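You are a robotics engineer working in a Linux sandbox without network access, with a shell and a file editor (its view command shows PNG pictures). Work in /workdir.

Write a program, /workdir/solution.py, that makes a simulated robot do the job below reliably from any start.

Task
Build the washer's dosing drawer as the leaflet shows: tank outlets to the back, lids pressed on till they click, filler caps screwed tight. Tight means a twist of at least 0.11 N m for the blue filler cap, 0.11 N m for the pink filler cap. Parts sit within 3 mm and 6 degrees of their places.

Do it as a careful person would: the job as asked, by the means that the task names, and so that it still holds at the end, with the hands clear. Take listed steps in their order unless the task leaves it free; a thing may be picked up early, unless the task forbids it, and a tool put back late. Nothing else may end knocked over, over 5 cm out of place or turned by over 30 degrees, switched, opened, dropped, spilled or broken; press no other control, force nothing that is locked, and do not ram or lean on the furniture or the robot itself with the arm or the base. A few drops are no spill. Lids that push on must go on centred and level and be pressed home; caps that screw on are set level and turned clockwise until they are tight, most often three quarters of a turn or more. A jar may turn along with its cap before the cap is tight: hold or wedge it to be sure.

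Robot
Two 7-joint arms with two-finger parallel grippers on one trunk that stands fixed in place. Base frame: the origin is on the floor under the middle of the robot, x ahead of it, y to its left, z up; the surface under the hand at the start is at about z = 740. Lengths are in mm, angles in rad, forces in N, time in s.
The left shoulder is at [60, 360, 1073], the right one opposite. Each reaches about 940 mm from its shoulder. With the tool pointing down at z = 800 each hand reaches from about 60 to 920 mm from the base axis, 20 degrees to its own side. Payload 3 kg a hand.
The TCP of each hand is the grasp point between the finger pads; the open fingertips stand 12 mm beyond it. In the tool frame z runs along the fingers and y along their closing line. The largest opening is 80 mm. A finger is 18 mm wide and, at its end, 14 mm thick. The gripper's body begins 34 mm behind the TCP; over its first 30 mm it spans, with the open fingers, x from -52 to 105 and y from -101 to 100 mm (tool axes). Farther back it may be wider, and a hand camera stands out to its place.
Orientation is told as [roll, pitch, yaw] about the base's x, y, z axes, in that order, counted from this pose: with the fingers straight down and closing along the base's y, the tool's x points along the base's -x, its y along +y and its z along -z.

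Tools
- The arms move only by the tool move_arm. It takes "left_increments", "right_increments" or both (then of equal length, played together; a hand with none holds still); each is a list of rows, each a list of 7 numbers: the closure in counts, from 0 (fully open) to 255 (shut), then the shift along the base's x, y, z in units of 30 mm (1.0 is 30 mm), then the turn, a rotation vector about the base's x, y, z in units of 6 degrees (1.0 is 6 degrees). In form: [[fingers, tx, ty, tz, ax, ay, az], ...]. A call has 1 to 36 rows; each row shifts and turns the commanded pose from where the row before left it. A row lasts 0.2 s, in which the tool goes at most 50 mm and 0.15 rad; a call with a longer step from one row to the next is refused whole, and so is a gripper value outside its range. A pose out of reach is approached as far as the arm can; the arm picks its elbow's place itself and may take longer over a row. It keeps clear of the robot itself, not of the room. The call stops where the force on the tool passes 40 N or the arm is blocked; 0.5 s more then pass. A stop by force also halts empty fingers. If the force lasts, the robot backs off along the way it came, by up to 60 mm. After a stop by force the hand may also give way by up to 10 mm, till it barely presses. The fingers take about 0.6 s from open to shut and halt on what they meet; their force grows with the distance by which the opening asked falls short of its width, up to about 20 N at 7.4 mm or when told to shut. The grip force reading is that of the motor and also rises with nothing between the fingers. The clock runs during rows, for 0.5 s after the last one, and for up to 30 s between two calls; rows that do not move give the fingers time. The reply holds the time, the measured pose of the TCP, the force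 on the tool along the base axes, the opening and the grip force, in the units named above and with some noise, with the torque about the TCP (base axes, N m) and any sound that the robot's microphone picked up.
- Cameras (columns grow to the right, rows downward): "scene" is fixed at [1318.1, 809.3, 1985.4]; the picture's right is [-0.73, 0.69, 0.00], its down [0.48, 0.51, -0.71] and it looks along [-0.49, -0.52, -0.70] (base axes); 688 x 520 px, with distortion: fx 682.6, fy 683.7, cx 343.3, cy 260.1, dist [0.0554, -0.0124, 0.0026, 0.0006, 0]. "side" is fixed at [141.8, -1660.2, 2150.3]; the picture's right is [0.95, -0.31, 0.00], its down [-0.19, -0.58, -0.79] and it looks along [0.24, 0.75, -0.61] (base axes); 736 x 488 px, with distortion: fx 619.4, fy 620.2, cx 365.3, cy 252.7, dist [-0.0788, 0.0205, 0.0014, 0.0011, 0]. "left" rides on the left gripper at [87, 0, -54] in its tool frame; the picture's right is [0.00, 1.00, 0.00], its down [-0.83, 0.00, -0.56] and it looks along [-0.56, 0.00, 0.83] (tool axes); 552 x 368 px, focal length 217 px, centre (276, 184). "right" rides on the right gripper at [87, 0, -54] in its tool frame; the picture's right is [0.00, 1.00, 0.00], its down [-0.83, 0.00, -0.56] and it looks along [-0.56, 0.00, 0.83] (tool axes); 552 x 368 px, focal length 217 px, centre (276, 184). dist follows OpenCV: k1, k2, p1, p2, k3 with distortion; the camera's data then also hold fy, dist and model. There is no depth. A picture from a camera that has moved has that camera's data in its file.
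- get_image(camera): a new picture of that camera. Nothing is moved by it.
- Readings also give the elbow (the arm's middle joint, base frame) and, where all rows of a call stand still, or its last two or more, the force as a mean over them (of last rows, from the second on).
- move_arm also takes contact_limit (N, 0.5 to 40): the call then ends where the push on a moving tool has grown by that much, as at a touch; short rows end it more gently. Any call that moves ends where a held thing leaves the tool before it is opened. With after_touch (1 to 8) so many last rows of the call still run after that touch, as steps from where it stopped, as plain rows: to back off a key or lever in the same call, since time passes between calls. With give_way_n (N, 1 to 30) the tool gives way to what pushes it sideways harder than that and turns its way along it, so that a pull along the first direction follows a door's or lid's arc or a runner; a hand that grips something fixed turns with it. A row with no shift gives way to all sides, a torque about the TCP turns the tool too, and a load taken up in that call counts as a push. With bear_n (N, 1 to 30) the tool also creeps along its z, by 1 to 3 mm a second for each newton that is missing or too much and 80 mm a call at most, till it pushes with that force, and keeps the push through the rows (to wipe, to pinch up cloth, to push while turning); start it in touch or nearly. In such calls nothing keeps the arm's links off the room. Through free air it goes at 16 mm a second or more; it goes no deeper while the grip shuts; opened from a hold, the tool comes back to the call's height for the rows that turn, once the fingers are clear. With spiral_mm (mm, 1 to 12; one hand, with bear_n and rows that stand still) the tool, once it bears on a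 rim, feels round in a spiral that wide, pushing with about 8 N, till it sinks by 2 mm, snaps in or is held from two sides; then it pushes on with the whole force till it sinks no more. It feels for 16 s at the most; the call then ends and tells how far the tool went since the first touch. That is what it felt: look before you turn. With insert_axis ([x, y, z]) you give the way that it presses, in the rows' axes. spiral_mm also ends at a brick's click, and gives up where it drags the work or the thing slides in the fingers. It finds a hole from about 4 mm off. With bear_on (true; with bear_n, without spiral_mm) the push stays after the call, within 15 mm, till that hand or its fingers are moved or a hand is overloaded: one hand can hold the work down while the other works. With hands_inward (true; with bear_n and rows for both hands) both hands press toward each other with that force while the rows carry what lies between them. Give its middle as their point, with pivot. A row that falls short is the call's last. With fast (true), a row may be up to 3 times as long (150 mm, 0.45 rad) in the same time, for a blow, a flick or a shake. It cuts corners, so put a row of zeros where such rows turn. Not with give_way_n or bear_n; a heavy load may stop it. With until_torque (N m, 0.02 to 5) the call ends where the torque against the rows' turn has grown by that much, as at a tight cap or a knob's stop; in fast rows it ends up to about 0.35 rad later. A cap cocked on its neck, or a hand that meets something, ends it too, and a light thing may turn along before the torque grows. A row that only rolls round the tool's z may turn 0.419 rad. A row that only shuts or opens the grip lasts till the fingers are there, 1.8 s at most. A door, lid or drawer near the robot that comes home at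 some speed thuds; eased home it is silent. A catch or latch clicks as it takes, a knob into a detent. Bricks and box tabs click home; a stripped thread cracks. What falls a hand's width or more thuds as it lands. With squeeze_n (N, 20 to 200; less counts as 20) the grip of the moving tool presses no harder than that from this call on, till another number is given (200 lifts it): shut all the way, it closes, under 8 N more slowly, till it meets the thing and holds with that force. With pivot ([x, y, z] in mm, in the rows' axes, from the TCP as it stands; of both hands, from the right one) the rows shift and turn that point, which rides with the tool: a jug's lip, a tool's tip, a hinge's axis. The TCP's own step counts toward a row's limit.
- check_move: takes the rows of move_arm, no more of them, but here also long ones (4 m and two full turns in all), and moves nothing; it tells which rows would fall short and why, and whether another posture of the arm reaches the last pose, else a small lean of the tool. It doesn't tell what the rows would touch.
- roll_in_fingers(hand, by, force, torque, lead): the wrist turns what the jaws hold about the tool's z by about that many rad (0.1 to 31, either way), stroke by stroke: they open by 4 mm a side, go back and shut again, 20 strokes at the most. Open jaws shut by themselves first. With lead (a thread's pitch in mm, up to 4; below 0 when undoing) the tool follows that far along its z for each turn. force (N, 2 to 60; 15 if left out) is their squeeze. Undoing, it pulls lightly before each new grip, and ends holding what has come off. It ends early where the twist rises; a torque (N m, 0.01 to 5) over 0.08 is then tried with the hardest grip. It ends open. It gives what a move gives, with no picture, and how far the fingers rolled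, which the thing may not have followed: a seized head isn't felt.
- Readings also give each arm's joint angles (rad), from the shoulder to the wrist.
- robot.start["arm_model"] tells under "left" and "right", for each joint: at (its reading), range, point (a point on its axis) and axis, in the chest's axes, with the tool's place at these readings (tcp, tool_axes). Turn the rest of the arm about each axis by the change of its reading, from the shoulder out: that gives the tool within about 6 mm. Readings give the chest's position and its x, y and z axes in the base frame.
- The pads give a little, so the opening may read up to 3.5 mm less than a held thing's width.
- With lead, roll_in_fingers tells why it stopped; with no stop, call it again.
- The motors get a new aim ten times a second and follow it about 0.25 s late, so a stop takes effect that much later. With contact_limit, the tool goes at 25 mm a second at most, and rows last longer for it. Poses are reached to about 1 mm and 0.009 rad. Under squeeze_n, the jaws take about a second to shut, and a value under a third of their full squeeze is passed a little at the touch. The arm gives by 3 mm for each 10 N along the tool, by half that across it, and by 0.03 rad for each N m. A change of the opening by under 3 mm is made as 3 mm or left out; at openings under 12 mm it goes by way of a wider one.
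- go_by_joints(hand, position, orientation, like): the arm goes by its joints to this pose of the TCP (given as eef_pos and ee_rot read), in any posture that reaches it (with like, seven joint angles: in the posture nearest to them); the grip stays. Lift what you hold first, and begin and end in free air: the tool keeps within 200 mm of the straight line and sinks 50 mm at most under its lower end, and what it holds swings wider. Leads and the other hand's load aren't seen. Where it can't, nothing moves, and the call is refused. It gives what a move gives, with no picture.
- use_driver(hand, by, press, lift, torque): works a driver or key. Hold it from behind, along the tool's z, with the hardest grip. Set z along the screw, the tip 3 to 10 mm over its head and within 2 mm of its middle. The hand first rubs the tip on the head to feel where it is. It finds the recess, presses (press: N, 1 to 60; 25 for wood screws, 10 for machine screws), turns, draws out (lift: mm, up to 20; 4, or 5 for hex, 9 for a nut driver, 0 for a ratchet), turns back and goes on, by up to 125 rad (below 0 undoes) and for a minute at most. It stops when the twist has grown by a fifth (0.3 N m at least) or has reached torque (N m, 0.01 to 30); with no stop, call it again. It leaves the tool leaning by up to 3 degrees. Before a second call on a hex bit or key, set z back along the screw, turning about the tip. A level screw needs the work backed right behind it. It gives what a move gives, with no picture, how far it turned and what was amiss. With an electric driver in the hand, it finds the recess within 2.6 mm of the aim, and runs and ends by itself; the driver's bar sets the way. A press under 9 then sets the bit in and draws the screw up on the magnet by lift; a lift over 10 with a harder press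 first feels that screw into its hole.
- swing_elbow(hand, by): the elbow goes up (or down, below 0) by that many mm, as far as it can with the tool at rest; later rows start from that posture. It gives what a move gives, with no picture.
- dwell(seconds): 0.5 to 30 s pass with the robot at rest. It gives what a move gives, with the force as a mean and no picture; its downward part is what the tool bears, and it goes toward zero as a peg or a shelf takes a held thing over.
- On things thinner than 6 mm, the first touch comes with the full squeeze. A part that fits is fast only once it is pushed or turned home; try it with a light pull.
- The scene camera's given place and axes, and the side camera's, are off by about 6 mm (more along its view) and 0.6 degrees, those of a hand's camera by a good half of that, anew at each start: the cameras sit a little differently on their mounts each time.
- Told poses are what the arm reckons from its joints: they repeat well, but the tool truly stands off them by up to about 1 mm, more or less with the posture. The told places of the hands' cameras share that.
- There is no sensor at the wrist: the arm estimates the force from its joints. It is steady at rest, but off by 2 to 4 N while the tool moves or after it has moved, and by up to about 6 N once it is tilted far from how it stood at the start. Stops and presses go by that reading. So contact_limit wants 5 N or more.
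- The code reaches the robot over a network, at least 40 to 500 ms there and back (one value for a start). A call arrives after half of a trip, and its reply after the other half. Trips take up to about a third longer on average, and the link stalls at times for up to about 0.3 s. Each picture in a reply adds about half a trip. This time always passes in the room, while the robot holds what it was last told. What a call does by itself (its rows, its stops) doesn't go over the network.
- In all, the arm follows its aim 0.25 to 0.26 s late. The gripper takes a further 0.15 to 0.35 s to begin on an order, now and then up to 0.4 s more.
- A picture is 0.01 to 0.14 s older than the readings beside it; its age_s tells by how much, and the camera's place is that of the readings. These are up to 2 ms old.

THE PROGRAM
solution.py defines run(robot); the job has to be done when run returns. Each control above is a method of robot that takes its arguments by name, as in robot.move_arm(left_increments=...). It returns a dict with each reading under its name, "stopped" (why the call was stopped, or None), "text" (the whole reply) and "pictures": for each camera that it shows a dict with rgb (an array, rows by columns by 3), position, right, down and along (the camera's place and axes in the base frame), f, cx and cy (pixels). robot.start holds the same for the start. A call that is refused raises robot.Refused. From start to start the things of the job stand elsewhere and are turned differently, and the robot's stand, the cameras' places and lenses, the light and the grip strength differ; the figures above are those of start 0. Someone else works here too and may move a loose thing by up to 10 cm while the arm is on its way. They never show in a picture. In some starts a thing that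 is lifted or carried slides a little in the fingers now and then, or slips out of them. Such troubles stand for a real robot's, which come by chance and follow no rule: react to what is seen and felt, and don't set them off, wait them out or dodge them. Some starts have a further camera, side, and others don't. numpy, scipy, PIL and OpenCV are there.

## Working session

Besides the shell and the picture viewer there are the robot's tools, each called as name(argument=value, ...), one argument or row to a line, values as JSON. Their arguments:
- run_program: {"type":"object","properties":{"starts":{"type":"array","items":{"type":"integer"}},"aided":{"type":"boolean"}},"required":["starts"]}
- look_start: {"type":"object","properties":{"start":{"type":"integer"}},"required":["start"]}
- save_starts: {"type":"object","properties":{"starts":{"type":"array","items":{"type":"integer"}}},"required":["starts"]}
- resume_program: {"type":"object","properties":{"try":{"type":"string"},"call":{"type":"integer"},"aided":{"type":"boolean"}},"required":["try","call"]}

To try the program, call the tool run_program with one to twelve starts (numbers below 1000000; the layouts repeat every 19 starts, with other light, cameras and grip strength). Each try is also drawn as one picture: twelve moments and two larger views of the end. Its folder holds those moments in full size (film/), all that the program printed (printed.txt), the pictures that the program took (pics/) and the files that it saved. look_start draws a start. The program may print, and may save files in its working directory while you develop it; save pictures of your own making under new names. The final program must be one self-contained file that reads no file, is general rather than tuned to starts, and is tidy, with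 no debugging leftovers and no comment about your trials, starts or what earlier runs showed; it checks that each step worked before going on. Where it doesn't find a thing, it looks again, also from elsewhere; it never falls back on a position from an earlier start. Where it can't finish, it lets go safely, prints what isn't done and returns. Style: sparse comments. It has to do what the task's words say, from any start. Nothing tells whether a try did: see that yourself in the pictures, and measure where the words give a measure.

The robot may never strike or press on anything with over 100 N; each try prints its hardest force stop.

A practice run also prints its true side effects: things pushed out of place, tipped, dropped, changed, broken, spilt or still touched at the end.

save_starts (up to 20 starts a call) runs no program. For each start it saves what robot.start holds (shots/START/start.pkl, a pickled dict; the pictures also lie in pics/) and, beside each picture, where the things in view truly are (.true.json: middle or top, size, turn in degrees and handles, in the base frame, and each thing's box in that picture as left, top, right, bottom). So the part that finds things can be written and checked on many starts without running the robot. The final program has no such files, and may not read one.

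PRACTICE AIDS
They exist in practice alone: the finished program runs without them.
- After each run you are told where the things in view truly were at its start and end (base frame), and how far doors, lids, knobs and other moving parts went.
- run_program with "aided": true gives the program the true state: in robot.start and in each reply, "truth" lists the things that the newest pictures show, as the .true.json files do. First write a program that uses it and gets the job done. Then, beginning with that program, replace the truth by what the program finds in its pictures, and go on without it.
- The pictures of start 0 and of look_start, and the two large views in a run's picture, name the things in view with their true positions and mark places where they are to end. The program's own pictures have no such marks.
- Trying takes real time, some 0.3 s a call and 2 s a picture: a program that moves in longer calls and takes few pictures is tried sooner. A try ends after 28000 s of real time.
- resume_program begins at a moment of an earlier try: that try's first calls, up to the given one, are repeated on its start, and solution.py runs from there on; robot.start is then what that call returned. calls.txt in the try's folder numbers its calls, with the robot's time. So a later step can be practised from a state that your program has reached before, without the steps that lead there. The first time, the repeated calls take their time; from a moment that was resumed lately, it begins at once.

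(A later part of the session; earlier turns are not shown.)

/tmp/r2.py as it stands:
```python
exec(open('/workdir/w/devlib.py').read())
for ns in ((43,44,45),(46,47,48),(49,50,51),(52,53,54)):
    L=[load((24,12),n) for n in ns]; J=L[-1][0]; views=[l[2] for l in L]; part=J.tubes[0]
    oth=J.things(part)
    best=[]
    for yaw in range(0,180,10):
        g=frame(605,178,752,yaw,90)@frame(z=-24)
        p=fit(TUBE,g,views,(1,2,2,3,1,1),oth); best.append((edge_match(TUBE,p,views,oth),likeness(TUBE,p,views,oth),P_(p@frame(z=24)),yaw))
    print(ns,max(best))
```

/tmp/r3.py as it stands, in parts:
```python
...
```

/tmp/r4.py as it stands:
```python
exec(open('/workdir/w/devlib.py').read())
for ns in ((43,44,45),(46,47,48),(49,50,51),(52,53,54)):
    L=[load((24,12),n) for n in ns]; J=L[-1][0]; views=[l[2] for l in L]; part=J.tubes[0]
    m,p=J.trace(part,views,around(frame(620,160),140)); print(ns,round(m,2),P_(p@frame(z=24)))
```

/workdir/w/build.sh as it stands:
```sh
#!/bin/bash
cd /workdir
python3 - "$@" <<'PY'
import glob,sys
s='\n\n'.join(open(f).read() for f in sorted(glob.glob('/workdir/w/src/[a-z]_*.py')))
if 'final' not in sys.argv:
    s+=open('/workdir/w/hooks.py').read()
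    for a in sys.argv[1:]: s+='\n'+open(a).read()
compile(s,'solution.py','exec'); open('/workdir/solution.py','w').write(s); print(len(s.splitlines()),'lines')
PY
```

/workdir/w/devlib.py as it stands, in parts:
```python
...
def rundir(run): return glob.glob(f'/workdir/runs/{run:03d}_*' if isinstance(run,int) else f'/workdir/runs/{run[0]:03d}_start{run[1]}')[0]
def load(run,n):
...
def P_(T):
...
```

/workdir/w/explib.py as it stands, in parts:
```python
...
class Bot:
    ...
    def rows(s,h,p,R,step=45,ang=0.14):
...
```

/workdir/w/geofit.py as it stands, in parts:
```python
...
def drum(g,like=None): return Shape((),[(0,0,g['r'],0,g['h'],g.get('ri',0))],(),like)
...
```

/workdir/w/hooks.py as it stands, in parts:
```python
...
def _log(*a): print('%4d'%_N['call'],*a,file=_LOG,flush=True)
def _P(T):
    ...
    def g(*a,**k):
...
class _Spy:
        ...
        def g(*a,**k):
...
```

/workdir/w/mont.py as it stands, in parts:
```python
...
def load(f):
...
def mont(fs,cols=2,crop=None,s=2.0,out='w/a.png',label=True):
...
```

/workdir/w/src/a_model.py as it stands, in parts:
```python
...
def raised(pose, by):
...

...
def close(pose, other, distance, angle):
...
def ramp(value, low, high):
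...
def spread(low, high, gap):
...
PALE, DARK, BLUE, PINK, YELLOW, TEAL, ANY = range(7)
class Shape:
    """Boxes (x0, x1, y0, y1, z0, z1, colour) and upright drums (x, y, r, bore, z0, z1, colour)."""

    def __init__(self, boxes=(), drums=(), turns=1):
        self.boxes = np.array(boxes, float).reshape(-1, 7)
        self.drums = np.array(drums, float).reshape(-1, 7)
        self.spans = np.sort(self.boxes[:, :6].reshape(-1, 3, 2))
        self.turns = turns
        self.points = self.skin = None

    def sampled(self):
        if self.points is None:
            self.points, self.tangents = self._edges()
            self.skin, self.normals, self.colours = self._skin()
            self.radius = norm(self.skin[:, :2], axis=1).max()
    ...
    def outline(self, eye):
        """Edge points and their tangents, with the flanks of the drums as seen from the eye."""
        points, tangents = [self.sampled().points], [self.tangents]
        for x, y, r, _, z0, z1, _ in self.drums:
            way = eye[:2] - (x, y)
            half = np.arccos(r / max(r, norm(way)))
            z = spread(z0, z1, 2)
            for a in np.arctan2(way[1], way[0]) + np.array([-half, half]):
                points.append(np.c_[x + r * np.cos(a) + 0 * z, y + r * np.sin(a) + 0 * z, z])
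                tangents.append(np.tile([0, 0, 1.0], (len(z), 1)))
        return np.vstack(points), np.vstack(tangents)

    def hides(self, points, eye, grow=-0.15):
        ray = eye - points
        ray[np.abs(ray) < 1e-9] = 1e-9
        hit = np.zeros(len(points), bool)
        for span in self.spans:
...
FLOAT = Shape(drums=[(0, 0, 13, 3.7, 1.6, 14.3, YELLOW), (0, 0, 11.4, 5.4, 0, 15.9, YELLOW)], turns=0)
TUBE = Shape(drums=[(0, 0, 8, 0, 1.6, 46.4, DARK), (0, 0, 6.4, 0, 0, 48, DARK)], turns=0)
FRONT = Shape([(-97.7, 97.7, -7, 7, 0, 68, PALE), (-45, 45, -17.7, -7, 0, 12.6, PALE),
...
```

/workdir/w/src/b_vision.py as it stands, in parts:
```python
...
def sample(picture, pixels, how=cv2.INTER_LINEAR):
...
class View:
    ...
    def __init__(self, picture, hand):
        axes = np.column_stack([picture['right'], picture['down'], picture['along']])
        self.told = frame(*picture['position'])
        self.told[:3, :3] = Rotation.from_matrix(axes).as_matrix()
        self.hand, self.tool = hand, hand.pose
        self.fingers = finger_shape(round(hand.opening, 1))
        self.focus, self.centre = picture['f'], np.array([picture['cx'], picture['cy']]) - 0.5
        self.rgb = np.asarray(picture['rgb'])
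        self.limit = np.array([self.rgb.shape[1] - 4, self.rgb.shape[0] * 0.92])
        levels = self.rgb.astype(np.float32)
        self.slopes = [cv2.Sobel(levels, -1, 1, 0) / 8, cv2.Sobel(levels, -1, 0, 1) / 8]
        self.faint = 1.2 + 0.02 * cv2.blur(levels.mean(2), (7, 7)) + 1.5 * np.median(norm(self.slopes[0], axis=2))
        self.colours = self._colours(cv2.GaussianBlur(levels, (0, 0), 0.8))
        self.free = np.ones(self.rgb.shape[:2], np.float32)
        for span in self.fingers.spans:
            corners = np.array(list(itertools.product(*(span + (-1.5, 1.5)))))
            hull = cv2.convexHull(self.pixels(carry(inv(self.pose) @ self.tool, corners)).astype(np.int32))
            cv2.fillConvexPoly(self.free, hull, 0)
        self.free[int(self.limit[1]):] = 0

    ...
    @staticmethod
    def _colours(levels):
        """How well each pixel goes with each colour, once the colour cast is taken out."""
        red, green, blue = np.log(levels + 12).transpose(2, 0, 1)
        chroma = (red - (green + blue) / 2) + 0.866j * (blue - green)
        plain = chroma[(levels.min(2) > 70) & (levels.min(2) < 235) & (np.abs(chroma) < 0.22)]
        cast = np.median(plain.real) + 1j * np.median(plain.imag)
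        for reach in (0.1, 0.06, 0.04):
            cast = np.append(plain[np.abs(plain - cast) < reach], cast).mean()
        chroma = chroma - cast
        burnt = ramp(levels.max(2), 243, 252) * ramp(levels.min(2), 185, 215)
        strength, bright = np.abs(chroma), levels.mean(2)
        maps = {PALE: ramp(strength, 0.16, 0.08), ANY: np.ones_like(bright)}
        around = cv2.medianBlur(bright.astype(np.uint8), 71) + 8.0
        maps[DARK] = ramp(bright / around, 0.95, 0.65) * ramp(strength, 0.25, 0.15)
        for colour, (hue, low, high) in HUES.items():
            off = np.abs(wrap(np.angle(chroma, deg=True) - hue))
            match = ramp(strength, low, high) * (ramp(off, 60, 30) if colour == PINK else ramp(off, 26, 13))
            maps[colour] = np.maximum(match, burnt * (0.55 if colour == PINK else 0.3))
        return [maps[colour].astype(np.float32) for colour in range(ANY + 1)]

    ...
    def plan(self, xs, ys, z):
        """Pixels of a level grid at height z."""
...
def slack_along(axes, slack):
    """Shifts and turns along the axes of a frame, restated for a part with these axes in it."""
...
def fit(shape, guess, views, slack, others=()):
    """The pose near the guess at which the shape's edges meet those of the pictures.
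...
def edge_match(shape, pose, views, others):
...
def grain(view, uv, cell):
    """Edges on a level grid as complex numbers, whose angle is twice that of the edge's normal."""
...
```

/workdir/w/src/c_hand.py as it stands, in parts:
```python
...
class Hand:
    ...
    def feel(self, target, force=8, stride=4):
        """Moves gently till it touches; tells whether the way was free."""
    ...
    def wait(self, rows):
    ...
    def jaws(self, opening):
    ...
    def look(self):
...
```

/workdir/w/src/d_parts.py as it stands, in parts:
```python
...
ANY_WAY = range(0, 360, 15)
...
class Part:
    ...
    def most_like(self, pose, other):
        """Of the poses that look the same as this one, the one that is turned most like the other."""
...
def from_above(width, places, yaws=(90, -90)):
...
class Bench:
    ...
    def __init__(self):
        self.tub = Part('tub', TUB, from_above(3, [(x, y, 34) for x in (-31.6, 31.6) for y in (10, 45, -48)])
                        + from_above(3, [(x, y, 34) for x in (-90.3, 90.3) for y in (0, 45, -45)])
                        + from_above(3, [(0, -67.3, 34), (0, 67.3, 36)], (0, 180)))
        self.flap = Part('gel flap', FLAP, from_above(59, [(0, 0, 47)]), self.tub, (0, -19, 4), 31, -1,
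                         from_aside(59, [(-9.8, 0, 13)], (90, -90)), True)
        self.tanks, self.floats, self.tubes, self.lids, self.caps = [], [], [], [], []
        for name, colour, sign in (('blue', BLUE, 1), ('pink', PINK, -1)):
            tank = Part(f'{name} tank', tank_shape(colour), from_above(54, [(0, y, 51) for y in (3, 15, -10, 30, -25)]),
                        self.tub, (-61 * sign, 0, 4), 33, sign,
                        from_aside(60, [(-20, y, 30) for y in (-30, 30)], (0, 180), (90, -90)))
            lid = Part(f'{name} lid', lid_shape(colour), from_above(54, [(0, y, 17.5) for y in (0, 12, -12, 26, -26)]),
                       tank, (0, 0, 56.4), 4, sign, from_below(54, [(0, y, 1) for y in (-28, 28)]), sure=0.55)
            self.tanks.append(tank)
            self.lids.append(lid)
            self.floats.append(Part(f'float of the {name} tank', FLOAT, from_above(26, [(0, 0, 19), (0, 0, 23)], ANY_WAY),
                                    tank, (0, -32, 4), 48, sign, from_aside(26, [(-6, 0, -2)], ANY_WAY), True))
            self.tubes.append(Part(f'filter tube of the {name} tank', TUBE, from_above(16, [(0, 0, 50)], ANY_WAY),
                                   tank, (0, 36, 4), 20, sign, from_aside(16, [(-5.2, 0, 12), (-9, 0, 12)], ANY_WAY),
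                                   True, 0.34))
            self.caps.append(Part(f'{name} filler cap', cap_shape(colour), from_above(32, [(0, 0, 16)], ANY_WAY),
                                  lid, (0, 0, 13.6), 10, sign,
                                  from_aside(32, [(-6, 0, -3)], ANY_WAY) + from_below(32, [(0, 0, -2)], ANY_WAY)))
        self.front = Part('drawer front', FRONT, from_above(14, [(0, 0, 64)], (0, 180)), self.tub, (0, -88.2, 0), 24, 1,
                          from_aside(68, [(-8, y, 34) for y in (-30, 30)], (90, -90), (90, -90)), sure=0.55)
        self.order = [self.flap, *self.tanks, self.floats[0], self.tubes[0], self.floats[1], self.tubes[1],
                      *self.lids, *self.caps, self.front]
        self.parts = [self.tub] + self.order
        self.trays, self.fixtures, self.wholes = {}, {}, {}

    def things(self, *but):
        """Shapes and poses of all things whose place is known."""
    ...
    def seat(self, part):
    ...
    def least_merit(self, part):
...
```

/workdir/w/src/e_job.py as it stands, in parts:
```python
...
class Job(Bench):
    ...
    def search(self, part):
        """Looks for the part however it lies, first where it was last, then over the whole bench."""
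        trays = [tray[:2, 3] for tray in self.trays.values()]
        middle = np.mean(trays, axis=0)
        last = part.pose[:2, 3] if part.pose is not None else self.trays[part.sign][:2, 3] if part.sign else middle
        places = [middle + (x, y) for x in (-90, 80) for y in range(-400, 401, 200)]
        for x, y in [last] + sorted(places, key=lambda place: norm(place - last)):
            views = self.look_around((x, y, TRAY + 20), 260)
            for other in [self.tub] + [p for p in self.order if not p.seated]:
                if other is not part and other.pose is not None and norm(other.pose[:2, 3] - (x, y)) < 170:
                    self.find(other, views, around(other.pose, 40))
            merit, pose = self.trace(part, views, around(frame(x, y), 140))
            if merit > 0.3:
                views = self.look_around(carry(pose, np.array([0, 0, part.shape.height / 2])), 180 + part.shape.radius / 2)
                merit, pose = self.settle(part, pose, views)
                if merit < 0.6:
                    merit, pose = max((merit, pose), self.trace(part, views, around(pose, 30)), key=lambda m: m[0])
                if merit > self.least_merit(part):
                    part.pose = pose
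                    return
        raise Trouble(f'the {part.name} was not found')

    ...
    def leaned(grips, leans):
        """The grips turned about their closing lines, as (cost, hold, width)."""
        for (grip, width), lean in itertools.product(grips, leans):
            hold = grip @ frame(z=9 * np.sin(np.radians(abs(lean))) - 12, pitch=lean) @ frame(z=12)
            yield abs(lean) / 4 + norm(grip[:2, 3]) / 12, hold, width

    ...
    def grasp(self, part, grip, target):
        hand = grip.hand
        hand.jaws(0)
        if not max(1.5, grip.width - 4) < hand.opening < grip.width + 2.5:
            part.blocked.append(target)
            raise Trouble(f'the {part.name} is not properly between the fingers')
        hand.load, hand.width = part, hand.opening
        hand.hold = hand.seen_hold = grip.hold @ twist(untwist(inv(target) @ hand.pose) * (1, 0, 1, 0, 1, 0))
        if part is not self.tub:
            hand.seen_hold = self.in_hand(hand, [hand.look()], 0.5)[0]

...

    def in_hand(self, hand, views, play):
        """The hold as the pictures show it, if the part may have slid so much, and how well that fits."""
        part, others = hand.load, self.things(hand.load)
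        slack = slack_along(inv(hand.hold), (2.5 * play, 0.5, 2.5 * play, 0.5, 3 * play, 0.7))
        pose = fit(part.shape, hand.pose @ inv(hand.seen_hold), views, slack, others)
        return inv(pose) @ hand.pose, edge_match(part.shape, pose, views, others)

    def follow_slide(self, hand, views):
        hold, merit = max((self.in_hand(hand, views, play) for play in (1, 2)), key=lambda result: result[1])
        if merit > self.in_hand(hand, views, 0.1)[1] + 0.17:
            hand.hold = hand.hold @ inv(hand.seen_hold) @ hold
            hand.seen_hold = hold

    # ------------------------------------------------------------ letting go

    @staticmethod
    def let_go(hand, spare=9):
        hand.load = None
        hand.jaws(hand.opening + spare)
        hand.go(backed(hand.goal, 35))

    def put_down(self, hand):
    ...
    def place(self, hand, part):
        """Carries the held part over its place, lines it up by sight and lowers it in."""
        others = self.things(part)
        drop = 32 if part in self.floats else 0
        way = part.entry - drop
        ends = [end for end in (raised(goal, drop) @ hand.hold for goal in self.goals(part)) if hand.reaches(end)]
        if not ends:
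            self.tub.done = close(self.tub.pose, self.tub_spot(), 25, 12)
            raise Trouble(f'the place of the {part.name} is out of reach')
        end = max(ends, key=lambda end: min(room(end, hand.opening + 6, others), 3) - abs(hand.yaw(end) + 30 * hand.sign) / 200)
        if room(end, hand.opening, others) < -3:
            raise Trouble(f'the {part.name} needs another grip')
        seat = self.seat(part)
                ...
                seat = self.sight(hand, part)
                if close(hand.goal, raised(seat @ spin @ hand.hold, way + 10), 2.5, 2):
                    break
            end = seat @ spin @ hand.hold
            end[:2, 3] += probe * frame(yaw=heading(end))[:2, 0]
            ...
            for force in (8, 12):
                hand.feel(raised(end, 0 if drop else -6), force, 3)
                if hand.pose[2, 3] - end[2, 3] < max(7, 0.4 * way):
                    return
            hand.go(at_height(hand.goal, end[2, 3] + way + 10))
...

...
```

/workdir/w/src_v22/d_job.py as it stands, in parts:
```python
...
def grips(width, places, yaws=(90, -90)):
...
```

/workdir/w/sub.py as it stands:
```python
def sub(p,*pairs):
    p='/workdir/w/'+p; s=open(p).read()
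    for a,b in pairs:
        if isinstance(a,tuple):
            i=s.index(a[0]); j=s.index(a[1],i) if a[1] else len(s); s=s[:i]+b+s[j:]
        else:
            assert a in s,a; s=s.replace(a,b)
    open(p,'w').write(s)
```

```bash
cd /workdir/w; export OMP_NUM_THREADS=1; python3 - <<'E'
exec(open('/workdir/w/sub.py').read())
sub('src/a_model.py',('''    """Boxes (x0, x1, y0, y1, z0, z1, colour) and upright drums (x, y, r, bore, z0, z1, colour)."""

    def __init__(self, boxes=(), drums=(), turns=1):''','''    """Boxes (x0, x1, y0, y1, z0, z1, colour) and upright drums (x, y, r, bore, z0, z1, colour).

    turns: how often it looks the same in a turn, 0 if round; ribs: heights of rings on the first drum.
    """

    def __init__(self, boxes=(), drums=(), turns=1, ribs=()):'''),
("        self.turns = turns\n","        self.turns, self.ribs = turns, ribs\n"),
('''        """Edge points and their tangents, with the flanks of the drums as seen from the eye."""''','''        """Edge points and their tangents, with the flanks and ribs of the drums as seen from the eye."""'''),
('''                tangents.append(np.tile([0, 0, 1.0], (len(z), 1)))
''','''                tangents.append(np.tile([0, 0, 1.0], (len(z), 1)))
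        for z in self.ribs:
            if abs(eye[2] - z) < 0.6 * norm(eye[:2]):
                r, a = self.drums[0, 2], np.arctan2(eye[1], eye[0]) + np.array([-0.6, -0.25, 0, 0.25, 0.6])
                points.append(np.c_[r * np.cos(a), r * np.sin(a), z + 0 * a])
                tangents.append(np.c_[-np.sin(a), np.cos(a), 0 * a])
'''),
("(0, 0, 6.4, 0, 0, 48, DARK)], turns=0)","(0, 0, 6.4, 0, 0, 48, DARK)], turns=0, ribs=range(6, 43, 3))"))
E
python3 /tmp/r3.py | head -5;python3 /tmp/r4.py; python3 /tmp/r2.py
```

```text
['(0.0 0.0 0.0 y0.0)', '(0.0 0.0 8.0 y0.0 t0.0,90.0)', '(0.0 0.0 2.4 y0.0 t0.0,22.0)', '(0.0 0.0 4.5 y0.0 t0.0,45.0)', '(0.0 0.0 6.8 y0.0 t0.0,68.0)']
[(0.52, '(554.7 267.3 750.0 y-71.3 t-0.0,90.0)'), (0.51, '(553.3 270.7 750.0 y108.7 t-0.0,90.0)'), (0.47, '(557.3 258.7 750.0 y108.7 t-0.0,90.0)'), (0.47, '(558.7 255.3 750.0 y-71.3 t-0.0,90.0)'), (0.45, '(550.7 279.3 750.0 y-71.3 t-0.0,90.0)')]
[(0.58, '(554.7 265.3 759.0 y-71.3 t-0.0,90.0)'), (0.56, '(555.3 264.7 759.0 y108.7 t-0.0,90.0)'), (0.49, '(558.7 253.3 759.0 y-71.3 t-0.0,90.0)'), (0.48, '(559.8 252.2 759.0 y112.5 t0.0,90.0)'), (0.48, '(550.7 277.3 759.0 y-71.3 t-0.0,90.0)')]
[(0.39, '(604.6 178.1 752.0 y-86.3 t0.0,90.0)'), (0.39, '(603.4 187.9 752.0 y93.7 t0.0,90.0)')]
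91 [[41.31  8.    7.96 -1.    0.01  0.  ]
(43, 44, 45) 0.35 (691.8 267.3 828.6 y17.1 t0.0,-45.3)
(46, 47, 48) 0.29 (591.4 169.4 769.2 y98.0 t-0.0,-43.6)
(49, 50, 51) 0.32 (643.9 86.5 768.0 y-94.5 t0.0,-20.6)
(52, 53, 54) 0.58 (603.9 178.5 751.9 y-86.7 t0.0,-89.5)
(43, 44, 45) (np.float64(0.6703597919185348), np.float64(0.5283414012861506), '(604.4 178.2 752.0 y92.8 t0.0,90.3)', 90)
(46, 47, 48) (np.float64(0.6296866378383387), np.float64(0.539146056277633), '(604.7 178.4 752.1 y92.6 t0.0,90.4)', 90)
(49, 50, 51) (np.float64(0.6109196905032149), np.float64(0.46818924778931714), '(604.0 177.8 752.5 y93.0 t0.0,90.3)', 90)
(52, 53, 54) (np.float64(0.629531891380562), np.float64(0.572887245771158), '(603.9 178.4 752.0 y93.1 t-0.0,89.8)', 90)
```

```bash
cd /workdir/w; export OMP_NUM_THREADS=1; cat > /tmp/r5.py <<'E'
exec(open('/workdir/w/devlib.py').read())
L=[load((24,12),n) for n in (43,44,45)]; J=L[-1][0]; views=[l[2] for l in L]
xs=np.arange(530,650.); ys=np.arange(130,290.)
ims=[]
for v in views:
    uv=v.plan(xs,ys,760); g=grain(v,uv,2)
    ims.append(cv2.resize(sample(v.rgb,uv),None,fx=3,fy=3))
    ims.append(cv2.resize(np.dstack([np.clip(-g.real,0,1),np.clip(g.real,0,1),sample(v.colours[DARK],uv)[::2,::2]])*255,None,fx=6,fy=6,interpolation=0).astype(np.uint8))
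mont(ims,3,None,1,'/workdir/w/a.png')
E
python3 /tmp/r5.py
```

```text
(no output)
```

View /workdir/w/a.png

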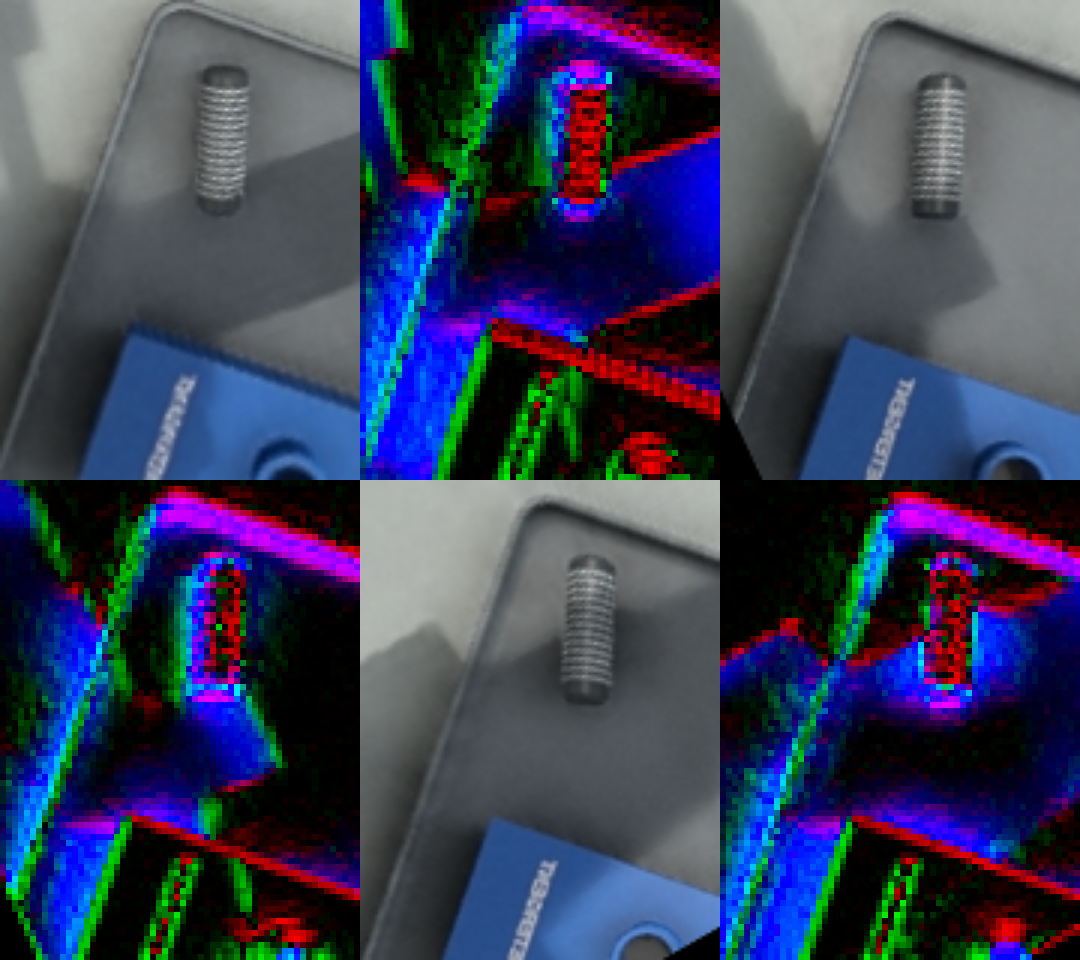

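```bash
cd /workdir/w; export OMP_NUM_THREADS=1; python3 - <<'E'
exec(open('/workdir/w/sub.py').read())
sub('src/a_model.py',("np.array([-0.6, -0.25, 0, 0.25, 0.6])","spread(-0.4, 0.4, 0.115)"))
sub('src/b_vision.py',("self.colours = self._colours(cv2.GaussianBlur(levels, (0, 0), 0.8))","self.colours = self._colours(levels)"),
('''    def _colours(levels):
        """How well each pixel goes with each colour, once the colour cast is taken out."""
''','''    def _colours(sharp):
        """How well each pixel goes with each colour, once the colour cast is taken out."""
        levels = cv2.GaussianBlur(sharp, (0, 0), 0.8)
'''),
("        maps[DARK] = ramp(bright / around, 0.95, 0.65) * ramp(strength, 0.25, 0.15)\n",
"""        ripple = cv2.morphologyEx(cv2.blur(np.abs(sharp.mean(2) - bright), (3, 3)), cv2.MORPH_OPEN, np.ones((6, 6)))
        ribbed = ramp(ripple / (bright + 40), 0.02, 0.05)
        maps[DARK] = np.maximum(ramp(bright / around, 0.95, 0.65), ribbed) * ramp(strength, 0.25, 0.15)
"""))
E
python3 /tmp/r3.py | head -4;python3 /tmp/r4.py; python3 /tmp/r2.py
```

```text
['(0.0 0.0 0.0 y0.0)', '(0.0 0.0 8.0 y0.0 t0.0,90.0)', '(0.0 0.0 2.4 y0.0 t0.0,22.0)', '(0.0 0.0 4.5 y0.0 t0.0,45.0)', '(0.0 0.0 6.8 y0.0 t0.0,68.0)']
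[(0.68, '(606.6 178.1 750.0 y-86.3 t0.0,90.0)'), (0.67, '(605.4 177.9 750.0 y93.7 t0.0,90.0)'), (0.62, '(607.0 166.0 750.0 y-90.0 t0.0,90.0)'), (0.61, '(606.6 163.9 750.0 y86.2 t0.0,90.0)'), (0.61, '(604.3 189.5 750.0 y101.2 t0.0,90.0)')]
[(0.67, '(605.4 169.9 759.0 y93.7 t0.0,90.0)'), (0.67, '(604.6 178.1 759.0 y-86.3 t0.0,90.0)'), (0.63, '(605.0 182.0 759.0 y90.0 t0.0,90.0)'), (0.62, '(605.0 166.0 759.0 y-90.0 t0.0,90.0)'), (0.56, '(605.0 190.0 759.0 y-90.0 t0.0,90.0)')]
[(0.72, '(604.6 178.1 752.0 y-86.3 t0.0,90.0)'), (0.7, '(605.0 178.0 752.0 y90.0 t0.0,90.0)')]
(43, 44, 45) 0.7 (604.4 178.2 752.1 y93.1 t0.0,-89.1)
(46, 47, 48) 0.64 (604.7 178.4 752.1 y92.8 t-0.0,-88.7)
(49, 50, 51) 0.66 (604.4 177.3 753.7 y-88.5 t0.0,-85.1)
(52, 53, 54) 0.64 (603.9 178.5 751.9 y92.9 t-0.0,-88.5)
(43, 44, 45) (np.float64(0.6897722823339799), np.float64(0.6897722823339799), '(604.4 178.2 752.0 y92.8 t0.0,90.3)', 90)
(46, 47, 48) (np.float64(0.6382977676464135), np.float64(0.6382977676464135), '(604.7 178.5 752.0 y93.7 t-0.0,90.3)', 100)
(49, 50, 51) (np.float64(0.6226179968893426), np.float64(0.6226179968893426), '(604.0 177.8 752.5 y93.0 t0.0,90.3)', 90)
(52, 53, 54) (np.float64(0.6325357389340395), np.float64(0.6325357389340395), '(603.9 178.4 752.0 y93.1 t-0.0,89.9)', 90)
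```

```bash
cd /workdir/w; export OMP_NUM_THREADS=1; python3 - <<'E'
exec(open('/workdir/w/sub.py').read())
sub('src/e_job.py',
("hand.seen_hold = self.in_hand(hand, [hand.look()], 0.5)[0]","hand.seen_hold = self.in_hand(hand, [hand.look()], 1.2, 1.2)[1]"),
(("    def in_hand(","    # ------------------------------------------------------------ letting go"),
'''    def in_hand(self, hand, views, aside, down):
        """(Edge match, hold) as the pictures show it, if the part may have slid so far."""
        part, others = hand.load, self.things(hand.load)
        slack = slack_along(inv(hand.hold), (aside, 0.5, down, 0.5, 1.2 * aside, 0.7))
        pose = fit(part.shape, hand.pose @ inv(hand.seen_hold), views, slack, others)
        return edge_match(part.shape, pose, views, others), inv(pose) @ hand.pose

    def follow_slide(self, hand, views):
        """Renews the hold if the part has clearly slid; straight down is the likeliest way."""
        merits, holds = zip(*(self.in_hand(hand, views, *play) for play in ((0.25, 0.25), (0.25, 4), (2.5, 2.5), (5, 5))))
        best = np.argmax(np.subtract(merits, (0, 0.12, 0.22, 0.22)))
        if best:
            hand.hold = hand.hold @ inv(hand.seen_hold) @ holds[best]
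            hand.seen_hold = holds[best]

'''),
("        drop = 32 if part in self.floats else 0\n","        drop = max(0, 50.5 - hand.hold[2, 3]) if part in self.floats + self.tubes else 0\n"),
("""                hand.feel(raised(end, 0 if drop else -6), force, 3)
                if hand.pose[2, 3] - end[2, 3] < max(7, 0.4 * way):
""","""                hand.feel(raised(end, 0 if drop else -6), force, 3)
                if hand.pose[2, 3] - end[2, 3] < (4 if drop else max(7, 0.4 * way)):
"""),
("                if merit > self.least_merit(part):\n","                seat_like = part.parent and close(part.most_like(pose, self.seat(part)), self.seat(part), 10, 10)\n                if merit > (part.sure if seat_like else self.least_merit(part)):\n"))
sub('src/d_parts.py',("from_above(26, [(0, 0, 19), (0, 0, 23)], ANY_WAY)","from_above(26, [(0, 0, 14.5), (0, 0, 21)], ANY_WAY)"),
("from_above(16, [(0, 0, 50)], ANY_WAY)","from_above(16, [(0, 0, 42), (0, 0, 50)], ANY_WAY)"),
("from_above(32, [(0, 0, 16)], ANY_WAY)","from_above(32, [(0, 0, 14.5)], ANY_WAY)"))
sub('src/e_job.py',("yield abs(lean) / 4 + norm(grip[:2, 3]) / 12, hold, width","yield abs(lean) / 4 + norm(grip[:2, 3]) / 12 + abs(grip[2, 3] - grips[0][0][2, 3]) / 3, hold, width"))
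E
cat > /tmp/r6.py <<'E'
exec(open('/workdir/w/devlib.py').read())
import re
for run in [(24,12),(24,8),(24,10),(24,3),(22,14)]:
    L=open(rundir(run)+'/log.txt').read().splitlines()
    for i,l in enumerate(L):
        if ' sight ' in l:
            n=[int(x.split()[2]) for x in L[:i] if ' pic ' in x][-1]
            try: J,h,v=load(run,n)
            except Exception as e: print(e); break
            if h.seen_hold is None: h.seen_hold=h.hold
            R=[J.in_hand(h,[v],*p) for p in ((0.25, 0.25), (0.25, 4), (2.5, 2.5), (5, 5))]
            m=np.array([r[0] for r in R]); b=np.argmax(m-(0,.12,.22,.22))
            if m.max()-m[0]>0.07: print(run,n,h.load.name[:12],m,b,P_(inv(h.seen_hold)),P_(inv(R[m[:2].argmax() if b<2 else b][1])))
            if run==(24,12) and n>=35: break
E
python3 /tmp/r6.py
```

```text
(24, 12) 19 gel flap [0.67 0.67 0.79 0.8 ] 0 (0.7 -0.3 -46.8 y-89.9) (0.7 -0.3 -46.8 y-89.9)
(24, 12) 35 filter tube  [0.37 0.61 0.62 0.64] 1 (0.5 0.7 -48.6 y15.0 t0.4,-0.2) (0.6 0.2 -50.0 y15.0 t0.6,-0.2)
(24, 8) 33 float of the [0.67 0.69 0.74 0.76] 0 (-0.3 -0.3 -22.5 y30.0 t0.1,0.5) (-0.6 0.4 -22.1 y30.0 t0.0,0.6)
(24, 8) 42 float of the [0.57 0.57 0.66 0.66] 0 (0.1 0.9 -21.7 y-60.0) (-0.2 0.9 -21.8 y-60.0)
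(24, 10) 19 gel flap [0.69 0.69 0.81 0.82] 0 (0.9 0.7 -45.1 y90.1 t0.6,0.2) (0.9 0.8 -45.3 y90.2 t0.5,0.3)
(24, 10) 39 float of the [0.66 0.63 0.72 0.73] 0 (-1.1 0.9 -20.7 y60.0 t-0.0,0.3) (-1.7 0.9 -21.0 y60.0 t-0.1,0.3)
(24, 10) 43 filter tube  [0.46 0.48 0.55 0.62] 0 (-0.9 1.0 -48.9 y-15.0 t0.3,0.4) (-0.8 1.4 -48.6 y-15.0 t0.3,0.4)
(24, 3) 19 gel flap [0.75 0.77 0.88 0.89] 0 (0.3 0.5 -45.6 y89.7 t0.3,-0.3) (0.3 0.9 -45.8 y89.4 t0.4,-0.5)
(24, 3) 35 filter tube  [0.59 0.59 0.61 0.69] 0 (0.9 -0.1 -49.7 y15.0 t0.7,-0.3) (0.9 -0.1 -49.4 y15.0 t0.9,-0.3)
(22, 14) 18 gel flap [0.69 0.71 0.89 0.89] 0 (0.4 -0.2 -46.4 y89.9 t0.3,-0.1) (0.5 -0.4 -46.6 y89.9)
(22, 14) 43 filter tube  [0.41 0.5  0.56 0.58] 0 (0.2 0.4 -49.5 y-15.0 t0.7,0.3) (0.2 0.6 -50.4 y-15.0 t0.8,0.4)
(22, 14) 51 pink lid [0.51 0.6  0.62 0.61] 0 (0.4 -0.2 -15.8 y90.2) (0.7 -0.2 -17.0 y90.1 t0.4,-0.1)
```

```bash
cd /workdir/w; export OMP_NUM_THREADS=1; grep -n -B6 -A8 SLIDE ../runs/022_start14/log.txt | cut -c1-120; cat > /tmp/r7.py <<'E'
exec(open('/workdir/w/devlib.py').read())
for n in (50,51,52,53,54,55,56):
    J,h,v=load((22,14),n)
    if not h.load: continue
    if h.seen_hold is None: h.seen_hold=h.hold
    R=[J.in_hand(h,[v],*p) for p in ((0.25, 0.25), (0.25, 4), (2.5, 2.5), (5, 5))]
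    print(n,h.load.name,P_(inv(h.seen_hold)),[(round(float(m),2),P_(inv(p))) for m,p in R])
E
python3 /tmp/r7.py
```

```text
44-  48    play r 7 [8] (777.3 -359.8 791.1 y-1.8 t0.0,-0.3) e [-0.6  0.2  0.1] 
45-  49    shut 58.1 (777.2 -359.9 790.7 y-1.8)
46-  50    pic 17 r (777.2 -359.9 790.7 y-1.8)
47-  50   pick ok ['gel flap'] t=100
48-  52    pic 18 r (615.4 -117.1 831.8 y0.1 t0.4,-0.3)
49-  52   find tub True (634.9 -117.6 740.0 y-89.8) 0.54/0.27 [18]
50:  52    SLIDE gel flap (0.6 0.0 -46.7 y90.0) -> (1.4 -0.2 -46.7 y90.1 t-1.2,0.0)
51-  52   sight gel flap seat (615.9 -117.7 743.9 y-89.8) dtub [ 0.3 -0.6 -0. ] []
52-  55    play r 14 [8] (615.7 -117.9 790.6 y0.1 t-0.1,1.2) STOP the force on the tool changed by 
53-  55   place ok ['gel flap'] t=111
54-  59    pic 19 r (649.0 -118.1 893.4 y0.2)
55-  59   find tub True (633.7 -117.8 740.0 y-90.1) 0.53/0.30 [19]
56-  59   check gel flap [ 0.2 -0.1 -0.5 -0.   0.1 -0.1] 0.45
57-  59  mount ok ['gel flap'] t=114
58-  59   grip blue tank l (0.0 3.0 51.0 y90.0) (54, 68)
50 pink lid (0.4 0.0 -16.9 y90.0) [(0.61, '(0.5 -0.2 -16.0 y90.2)'), (0.65, '(0.4 -0.2 -15.8 y90.2)'), (0.66, '(0.4 -0.2 -15.8 y90.2)'), (0.65, '(0.4 -0.2 -15.8 y90.2 t0.2,-0.1)')]
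51 pink lid (0.4 -0.2 -15.8 y90.2) [(0.51, '(0.5 -0.2 -16.6 y90.2 t0.5,-0.0)'), (0.6, '(0.7 -0.2 -17.0 y90.1 t0.4,-0.1)'), (0.62, '(0.8 -0.2 -17.1 y90.1 t0.3,-0.1)'), (0.61, '(0.8 -0.2 -17.1 y90.1 t0.3,-0.1)')]
54 blue filler cap (0.2 0.0 -16.0 y0.0) [(0.61, '(0.3 0.0 -15.7 y-0.0)'), (0.64, '(0.2 0.1 -15.5 y-0.0)'), (0.66, '(0.1 0.1 -15.4 y0.0 t-0.0,-0.5)'), (0.66, '(0.0 0.1 -15.4 y-0.0 t-0.0,-0.5)')]
55 blue filler cap (0.2 0.1 -15.5 y-0.0 t-0.0,-0.5) [(0.65, '(0.2 -0.2 -15.3 y0.0 t0.0,-0.6)'), (0.66, '(0.1 -0.2 -15.2 y0.0 t0.0,-0.6)'), (0.68, '(-0.2 -0.3 -15.0 y0.0 t0.0,-0.5)'), (0.68, '(-0.3 -0.3 -15.0 y0.0 t0.0,-0.5)')]
```

```bash
cd /workdir/w; export OMP_NUM_THREADS=1; grep -B3 SLIDE ../runs/022_start10/log.txt | cut -c1-100; sed -i 's/(22,14)/(22,10)/; s/for n in (50,51,52,53,54,55,56)/for n in (50,51,52,53)/' /tmp/r7.py; python3 /tmp/r7.py
cat > drop_hook.py <<'E'
# ======== drop test hook ========
import zlib as _z
_DROP={'left':None}
_pick0=Job.pick
def _pick1(J,part,choose):
    h=_pick0(J,part,choose)
    rng=np.random.default_rng(_z.crc32((part.name+str(J.hands[0].robot.start['left_eef_pos'])+str(DROP_SEED)).encode()))
    if part is not J.tub and not getattr(part,'_dropped',0) and any(w in part.name for w in DROP_PARTS) and rng.random()<DROP_P:
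        part._dropped=1; h._drop=rng.uniform(.15,.95)
    return h
Job.pick=_pick1
_play0=Hand.play
def _play1(h,rows,**k):
    if h.load and getattr(h,'_drop',None) and len(rows)>4 and not k:
        n=max(1,int(h._drop*len(rows))); h._drop=None; part=h.load
        _play0(h,rows[:n]); c=h.closure; h.load=None
        _log('  DROP',part.name,_P(h.pose@inv(h.hold)))
        h.jaws(h.opening+8); h.wait(2); h.load=part; h.closure=c; h.wait(1)
        return True
    return _play0(h,rows,**k)
Hand.play=_play1
_search0=Job.search
def _search1(J,part):
    part._n=getattr(part,'_n',0)+1
    if part._n>DROP_TRIES and part.parent and part not in J.tanks:
        _log('!! SKIP',part.name); part._skip=1; return
    return _search0(J,part)
Job.search=_search1
_mount0=Job.mount
def _mount1(J,part):
    if getattr(part,'_skip',0) or (part.parent and getattr(part.parent,'_skip',0)): part._skip=1; return
    return _mount0(J,part)
Job.mount=_mount1
_sits0=Job.sits
Job.sits=lambda J,p,v: True if getattr(p,'_skip',0) else _sits0(J,p,v)
E
cat > /tmp/cfg.py <<'E'
DROP_SEED=1; DROP_P=0.5; DROP_TRIES=3; DROP_PARTS=('flap','float','tube','lid','cap','front')
E
./build.sh /tmp/cfg.py w/drop_hook.py
```

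```text
 208   pick ok ['pink lid'] t=361
 210    pic 55 r (670.5 -37.6 831.9 y0.0 t0.1,-0.4)
 210   find tub True (672.4 23.3 740.0 y-89.6) 0.56/0.22 [55]
 210    SLIDE pink lid (0.2 0.0 -17.1 y90.0) -> (-0.0 -0.2 -23.7 y89.9)
50 blue lid (-1.0 -0.6 -15.9 y90.1) [(0.78, '(-1.1 -1.0 -16.0 y90.2)'), (0.78, '(-1.1 -1.0 -16.0 y90.2)'), (0.78, '(-1.1 -1.0 -16.0 y90.2)'), (0.78, '(-1.1 -1.1 -16.0 y90.2)')]
51 blue lid (-1.0 -0.6 -15.9 y90.1) [(0.78, '(-1.0 -0.9 -15.9 y90.1)'), (0.78, '(-1.0 -0.9 -15.9 y90.1)'), (0.78, '(-1.1 -0.9 -15.9 y90.1)'), (0.78, '(-1.1 -0.9 -15.9 y90.1)')]
1561 lines
```

```bash
cd /workdir/w; export OMP_NUM_THREADS=1; sed -i 's/for n in (50,51,52,53)/for n in (55,)/' /tmp/r7.py; python3 /tmp/r7.py
```

```text
55 pink lid (0.2 0.0 -15.6 y90.1) [(0.13, '(0.4 -0.3 -15.2 y90.3 t-0.2,0.2)'), (0.57, '(0.2 -0.2 -22.3 y90.0 t-0.2,0.2)'), (0.57, '(-0.0 -0.2 -22.2 y90.0 t-0.2,0.1)'), (0.57, '(0.2 -0.2 -22.3 y90.0 t-0.2,0.2)')]
```

run_program(
  starts=[0,1,2],
)

```text
start 0: the program ran to its end; ended at 1061 s after 500 calls; force stops 0; side effects: none; picture: runs/025_start0/film.png
truly, at the start (base frame, mm): drawer tub middle [644.0, -12.0, 758.0], turned 37.0 degrees; blue tank middle [573.0, 196.0, 774.0], turned -92.0 degrees; filter tube middle [518.0, 364.0, 768.0], turned -92.0 degrees; level float middle [575.0, 358.0, 752.0], turned -92.0 degrees; pink tank middle [579.0, -232.0, 774.0], turned -92.0 degrees; filter tube middle [513.0, -395.0, 768.0], turned -92.0 degrees; level float middle [570.0, -393.0, 752.0], turned -92.0 degrees; gel flap middle [697.0, -254.0, 768.0], turned -92.0 degrees; drawer front middle [700.0, 270.0, 779.0], turned -92.0 degrees; blue tank lid middle [568.0, 282.0, 755.0], turned -92.0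 degrees; blue filler cap middle [638.0, 356.0, 751.0], turned -92.0 degrees; pink tank lid middle [632.0, -335.0, 755.0], turned 89.0 degrees; pink filler cap middle [633.0, -396.0, 751.0], turned -92.0 degrees; softener parts tray middle [611.0, -311.0, 748.0], turned -92.0 degrees; detergent parts tray middle [610.0, 273.0, 746.0], turned -92.0 degrees
truly, at the end (base frame, mm): drawer tub middle [545.0, -16.0, 758.0], turned -86.0 degrees; blue tank middle [552.0, 46.0, 774.0], turned -85.0 degrees; filter tube middle [581.0, 48.0, 772.0], turned -113.0 degrees; level float middle [514.0, 42.0, 756.0], turned -142.0 degrees; pink tank middle [561.0, -76.0, 774.0], turned -85.0 degrees; filter tube middle [590.0, -73.0, 772.0], turned -8.0 degrees; level float middle [523.0, -78.0, 756.0], turned 8.0 degrees; gel flap middle [531.0, -16.0, 768.0], turned -86.0 degrees; drawer front middle [461.0, -22.0, 776.0], turned -86.0 degrees; blue tank lid middle [545.0, 45.0, 811.0], turned -86.0 degrees; blue filler cap middle [545.0, 45.0, 820.0], turned 67.0 degrees; pink tank lid middle [554.0, -76.0, 811.0], turned 95.0 degrees; pink filler cap middle [554.0, -76.0, 820.0], turned 12.0 degrees; softener parts tray middle [611.0, -311.0, 748.0], turned -92.0 degrees; detergent parts tray middle [610.0, 273.0, 746.0], turned -92.0 degrees
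Setback: the gel flap slipped out of the fingers.
Setback: the float of the blue tank slipped out of the fingers.
Setback: the filter tube of the blue tank slipped out of the fingers.
Setback: the float of the pink tank slipped out of the fingers.
Setback: the blue filler cap slipped out of the fingers.
Setback: the pink filler cap slipped out of the fingers.
The drawer is built.
t 1061.0 calls 500 pics 119 cpu 208

start 1: the program ran to its end; ended at 1064 s after 500 calls; force stops 0; side effects: none; picture: runs/025_start1/film.png
truly, at the start (base frame, mm): drawer tub middle [747.0, 24.0, 758.0], turned 82.0 degrees; blue tank middle [690.0, 252.0, 774.0], turned -90.0 degrees; filter tube middle [630.0, 418.0, 768.0], turned -90.0 degrees; level float middle [687.0, 414.0, 752.0], turned -90.0 degrees; pink tank middle [696.0, -196.0, 774.0], turned -83.0 degrees; filter tube middle [656.0, -368.0, 768.0], turned -83.0 degrees; level float middle [712.0, -357.0, 752.0], turned -83.0 degrees; gel flap middle [815.0, -200.0, 768.0], turned -83.0 degrees; drawer front middle [815.0, 330.0, 779.0], turned -90.0 degrees; blue tank lid middle [701.0, 342.0, 755.0], turned -105.0 degrees; blue filler cap middle [750.0, 414.0, 751.0], turned -90.0 degrees; pink tank lid middle [699.0, -282.0, 755.0], turned -83.0 degrees; pink filler cap middle [774.0, -350.0, 751.0], turned -83.0 degrees; softener parts tray middle [740.0, -270.0, 748.0], turned -83.0 degrees; detergent parts tray middle [725.0, 330.0, 746.0], turned -90.0 degrees
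truly, at the end (base frame, mm): drawer tub middle [667.0, 32.0, 758.0], turned -91.0 degrees; blue tank middle [681.0, 93.0, 774.0], turned -91.0 degrees; filter tube middle [710.0, 93.0, 772.0], turned -118.0 degrees; level float middle [642.0, 93.0, 756.0], turned -159.0 degrees; pink tank middle [679.0, -29.0, 774.0], turned -91.0 degrees; filter tube middle [708.0, -29.0, 772.0], turned -52.0 degrees; level float middle [640.0, -28.0, 756.0], turned -84.0 degrees; gel flap middle [654.0, 33.0, 768.0], turned -91.0 degrees; drawer front middle [583.0, 34.0, 776.0], turned -91.0 degrees; blue tank lid middle [674.0, 93.0, 811.0], turned -91.0 degrees; blue filler cap middle [674.0, 93.0, 820.0], turned -102.0 degrees; pink tank lid middle [672.0, -29.0, 811.0], turned -91.0 degrees; pink filler cap middle [672.0, -29.0, 820.0], turned 66.0 degrees; detergent parts tray middle [725.0, 330.0, 746.0], turned -90.0 degrees; softener parts tray middle [740.0, -270.0, 748.0], turned -83.0 degrees
truly, parts that move: green mailer right front ear turns from 90 (shut) to 0 (open) degrees: -0 at the start, -0 to -0 on the way, -0 at the end
Setback: the gel flap slipped out of the fingers.
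Setback: the float of the blue tank slipped out of the fingers.
Setback: the filter tube of the blue tank slipped out of the fingers.
Setback: the filter tube of the blue tank is not where it was.
Setback: the pink lid slipped out of the fingers.
Setback: the blue filler cap slipped out of the fingers.
Setback: the left hand does not get there.
The drawer is built.
t 1063.7 calls 500 pics 119 cpu 234

start 2: the program ran to its end; ended at 1599 s after 583 calls; force stops 7, the hardest at 60 N; side effects: none; picture: runs/025_start2/film.png
truly, at the start (base frame, mm): drawer tub middle [792.0, 6.0, 758.0], turned 153.0 degrees; blue tank middle [691.0, 238.0, 774.0], turned -80.0 degrees; filter tube middle [602.0, 390.0, 768.0], turned -80.0 degrees; level float middle [658.0, 396.0, 752.0], turned -80.0 degrees; pink tank middle [684.0, -186.0, 774.0], turned -92.0 degrees; filter tube middle [617.0, -349.0, 768.0], turned -92.0 degrees; level float middle [674.0, -347.0, 752.0], turned -92.0 degrees; gel flap middle [802.0, -209.0, 768.0], turned -92.0 degrees; drawer front middle [799.0, 337.0, 779.0], turned -80.0 degrees; blue tank lid middle [668.0, 321.0, 755.0], turned -80.0 degrees; blue filler cap middle [720.0, 408.0, 751.0], turned -80.0 degrees; pink tank lid middle [673.0, -271.0, 755.0], turned -92.0 degrees; pink filler cap middle [753.0, -349.0, 751.0], turned -29.0 degrees; detergent parts tray middle [711.0, 321.0, 746.0], turned -80.0 degrees; softener parts tray middle [716.0, -265.0, 748.0], turned -92.0 degrees
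truly, at the end (base frame, mm): drawer tub middle [646.0, 32.0, 758.0], turned -92.0 degrees; blue tank middle [660.0, 92.0, 774.0], turned -92.0 degrees; filter tube middle [689.0, 91.0, 772.0], turned -110.0 degrees; level float middle [621.0, 93.0, 756.0], turned -126.0 degrees; pink tank middle [681.0, -202.0, 774.0], turned 87.0 degrees; filter tube middle [652.0, -200.0, 772.0], turned 121.0 degrees; level float middle [721.0, -203.0, 756.0], turned 99.0 degrees; gel flap middle [632.0, 32.0, 768.0], turned -92.0 degrees; drawer front middle [773.0, 222.0, 761.0], turned -93.0 degrees; blue tank lid middle [649.0, 151.0, 756.0], turned -92.0 degrees; blue filler cap middle [720.0, 408.0, 751.0], turned -80.0 degrees; pink tank lid middle [688.0, -202.0, 811.0], turned 88.0 degrees; pink filler cap middle [688.0, -202.0, 825.0], turned 162.0 degrees; softener parts tray middle [716.0, -265.0, 748.0], turned -92.0 degrees; detergent parts tray middle [711.0, 321.0, 746.0], turned -80.0 degrees; drawer leaflet middle [1065.0, 61.0, 873.0], turned -85.0 degrees
truly, parts that move: green mailer left front ear turns from 90 (shut) to 0 (open) degrees: -0 at the start, -0 to -0 on the way, -0 at the end; green mailer front wall turns from 90 (shut) to 0 (open) degrees: 0 at the start, 0 to 0 on the way, 0 at the end; green mailer right front ear turns from 90 (shut) to 0 (open) degrees: -0 at the start, -0 to -0 on the way, -0 at the end; green mailer right inner wall turns from 90 (shut) to 0 (open) degrees: 0 at the start, 0 to 0 on the way, 0 at the end
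Setback: the gel flap slipped out of the fingers.
Setback: the blue lid slipped out of the fingers.
Setback: the blue lid cannot be gripped where it is.
Setback: the blue lid is not where it was.
Setback: the blue lid cannot be gripped where it is.
Setback: the pink filler cap slipped out of the fingers.
Setback: the fingers did not meet the blue lid.
Setback: the pink filler cap cannot be gripped where it is.
Setback: the pink filler cap cannot be gripped where it is.
Setback: the drawer front slipped out of the fingers.
Setback: the drawer front cannot be gripped where it is.
Setback: the drawer front cannot be gripped where it is.
Setback: the drawer front cannot be gripped where it is.
Setback: the pink lid does not sit in its place.
Setback: the hands met beside the pink lid.
Setback: the right hand was stopped: stopped in row 27 (right hand): the force on the tool passed its limit at 43 N (the readings are from after the stop); the commanded pose is now the measured one.
Setback: the right hand was stopped: stopped in row 3 (right hand): the force on the tool passed its limit at 58 N (the readings are from after the stop); the commanded pose is now the measured one.
Setback: the right hand was stopped: stopped in row 3 (right hand): the force on the tool passed its limit at 60 N (the readings are from after the stop); the commanded pose is now the measured one.
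Setback: the right hand was stopped: stopped in row 3 (right hand): the force on the tool passed its limit at 45 N (the readings are from after the stop); the commanded pose is now the measured one.
Setback: the right hand was stopped: stopped in row 3 (right hand): the force on the tool passed its limit at 59 N (the readings are from after the stop); the commanded pose is now the measured one.
Setback: the right hand was stopped: stopped in row 3 (right hand): the force on the tool passed its limit at 49 N (the readings are from after the stop); the commanded pose is now the measured one.
Stopping: too many setbacks.
Not done: pink lid
t 1598.6 calls 583 pics 160 cpu 1555
```

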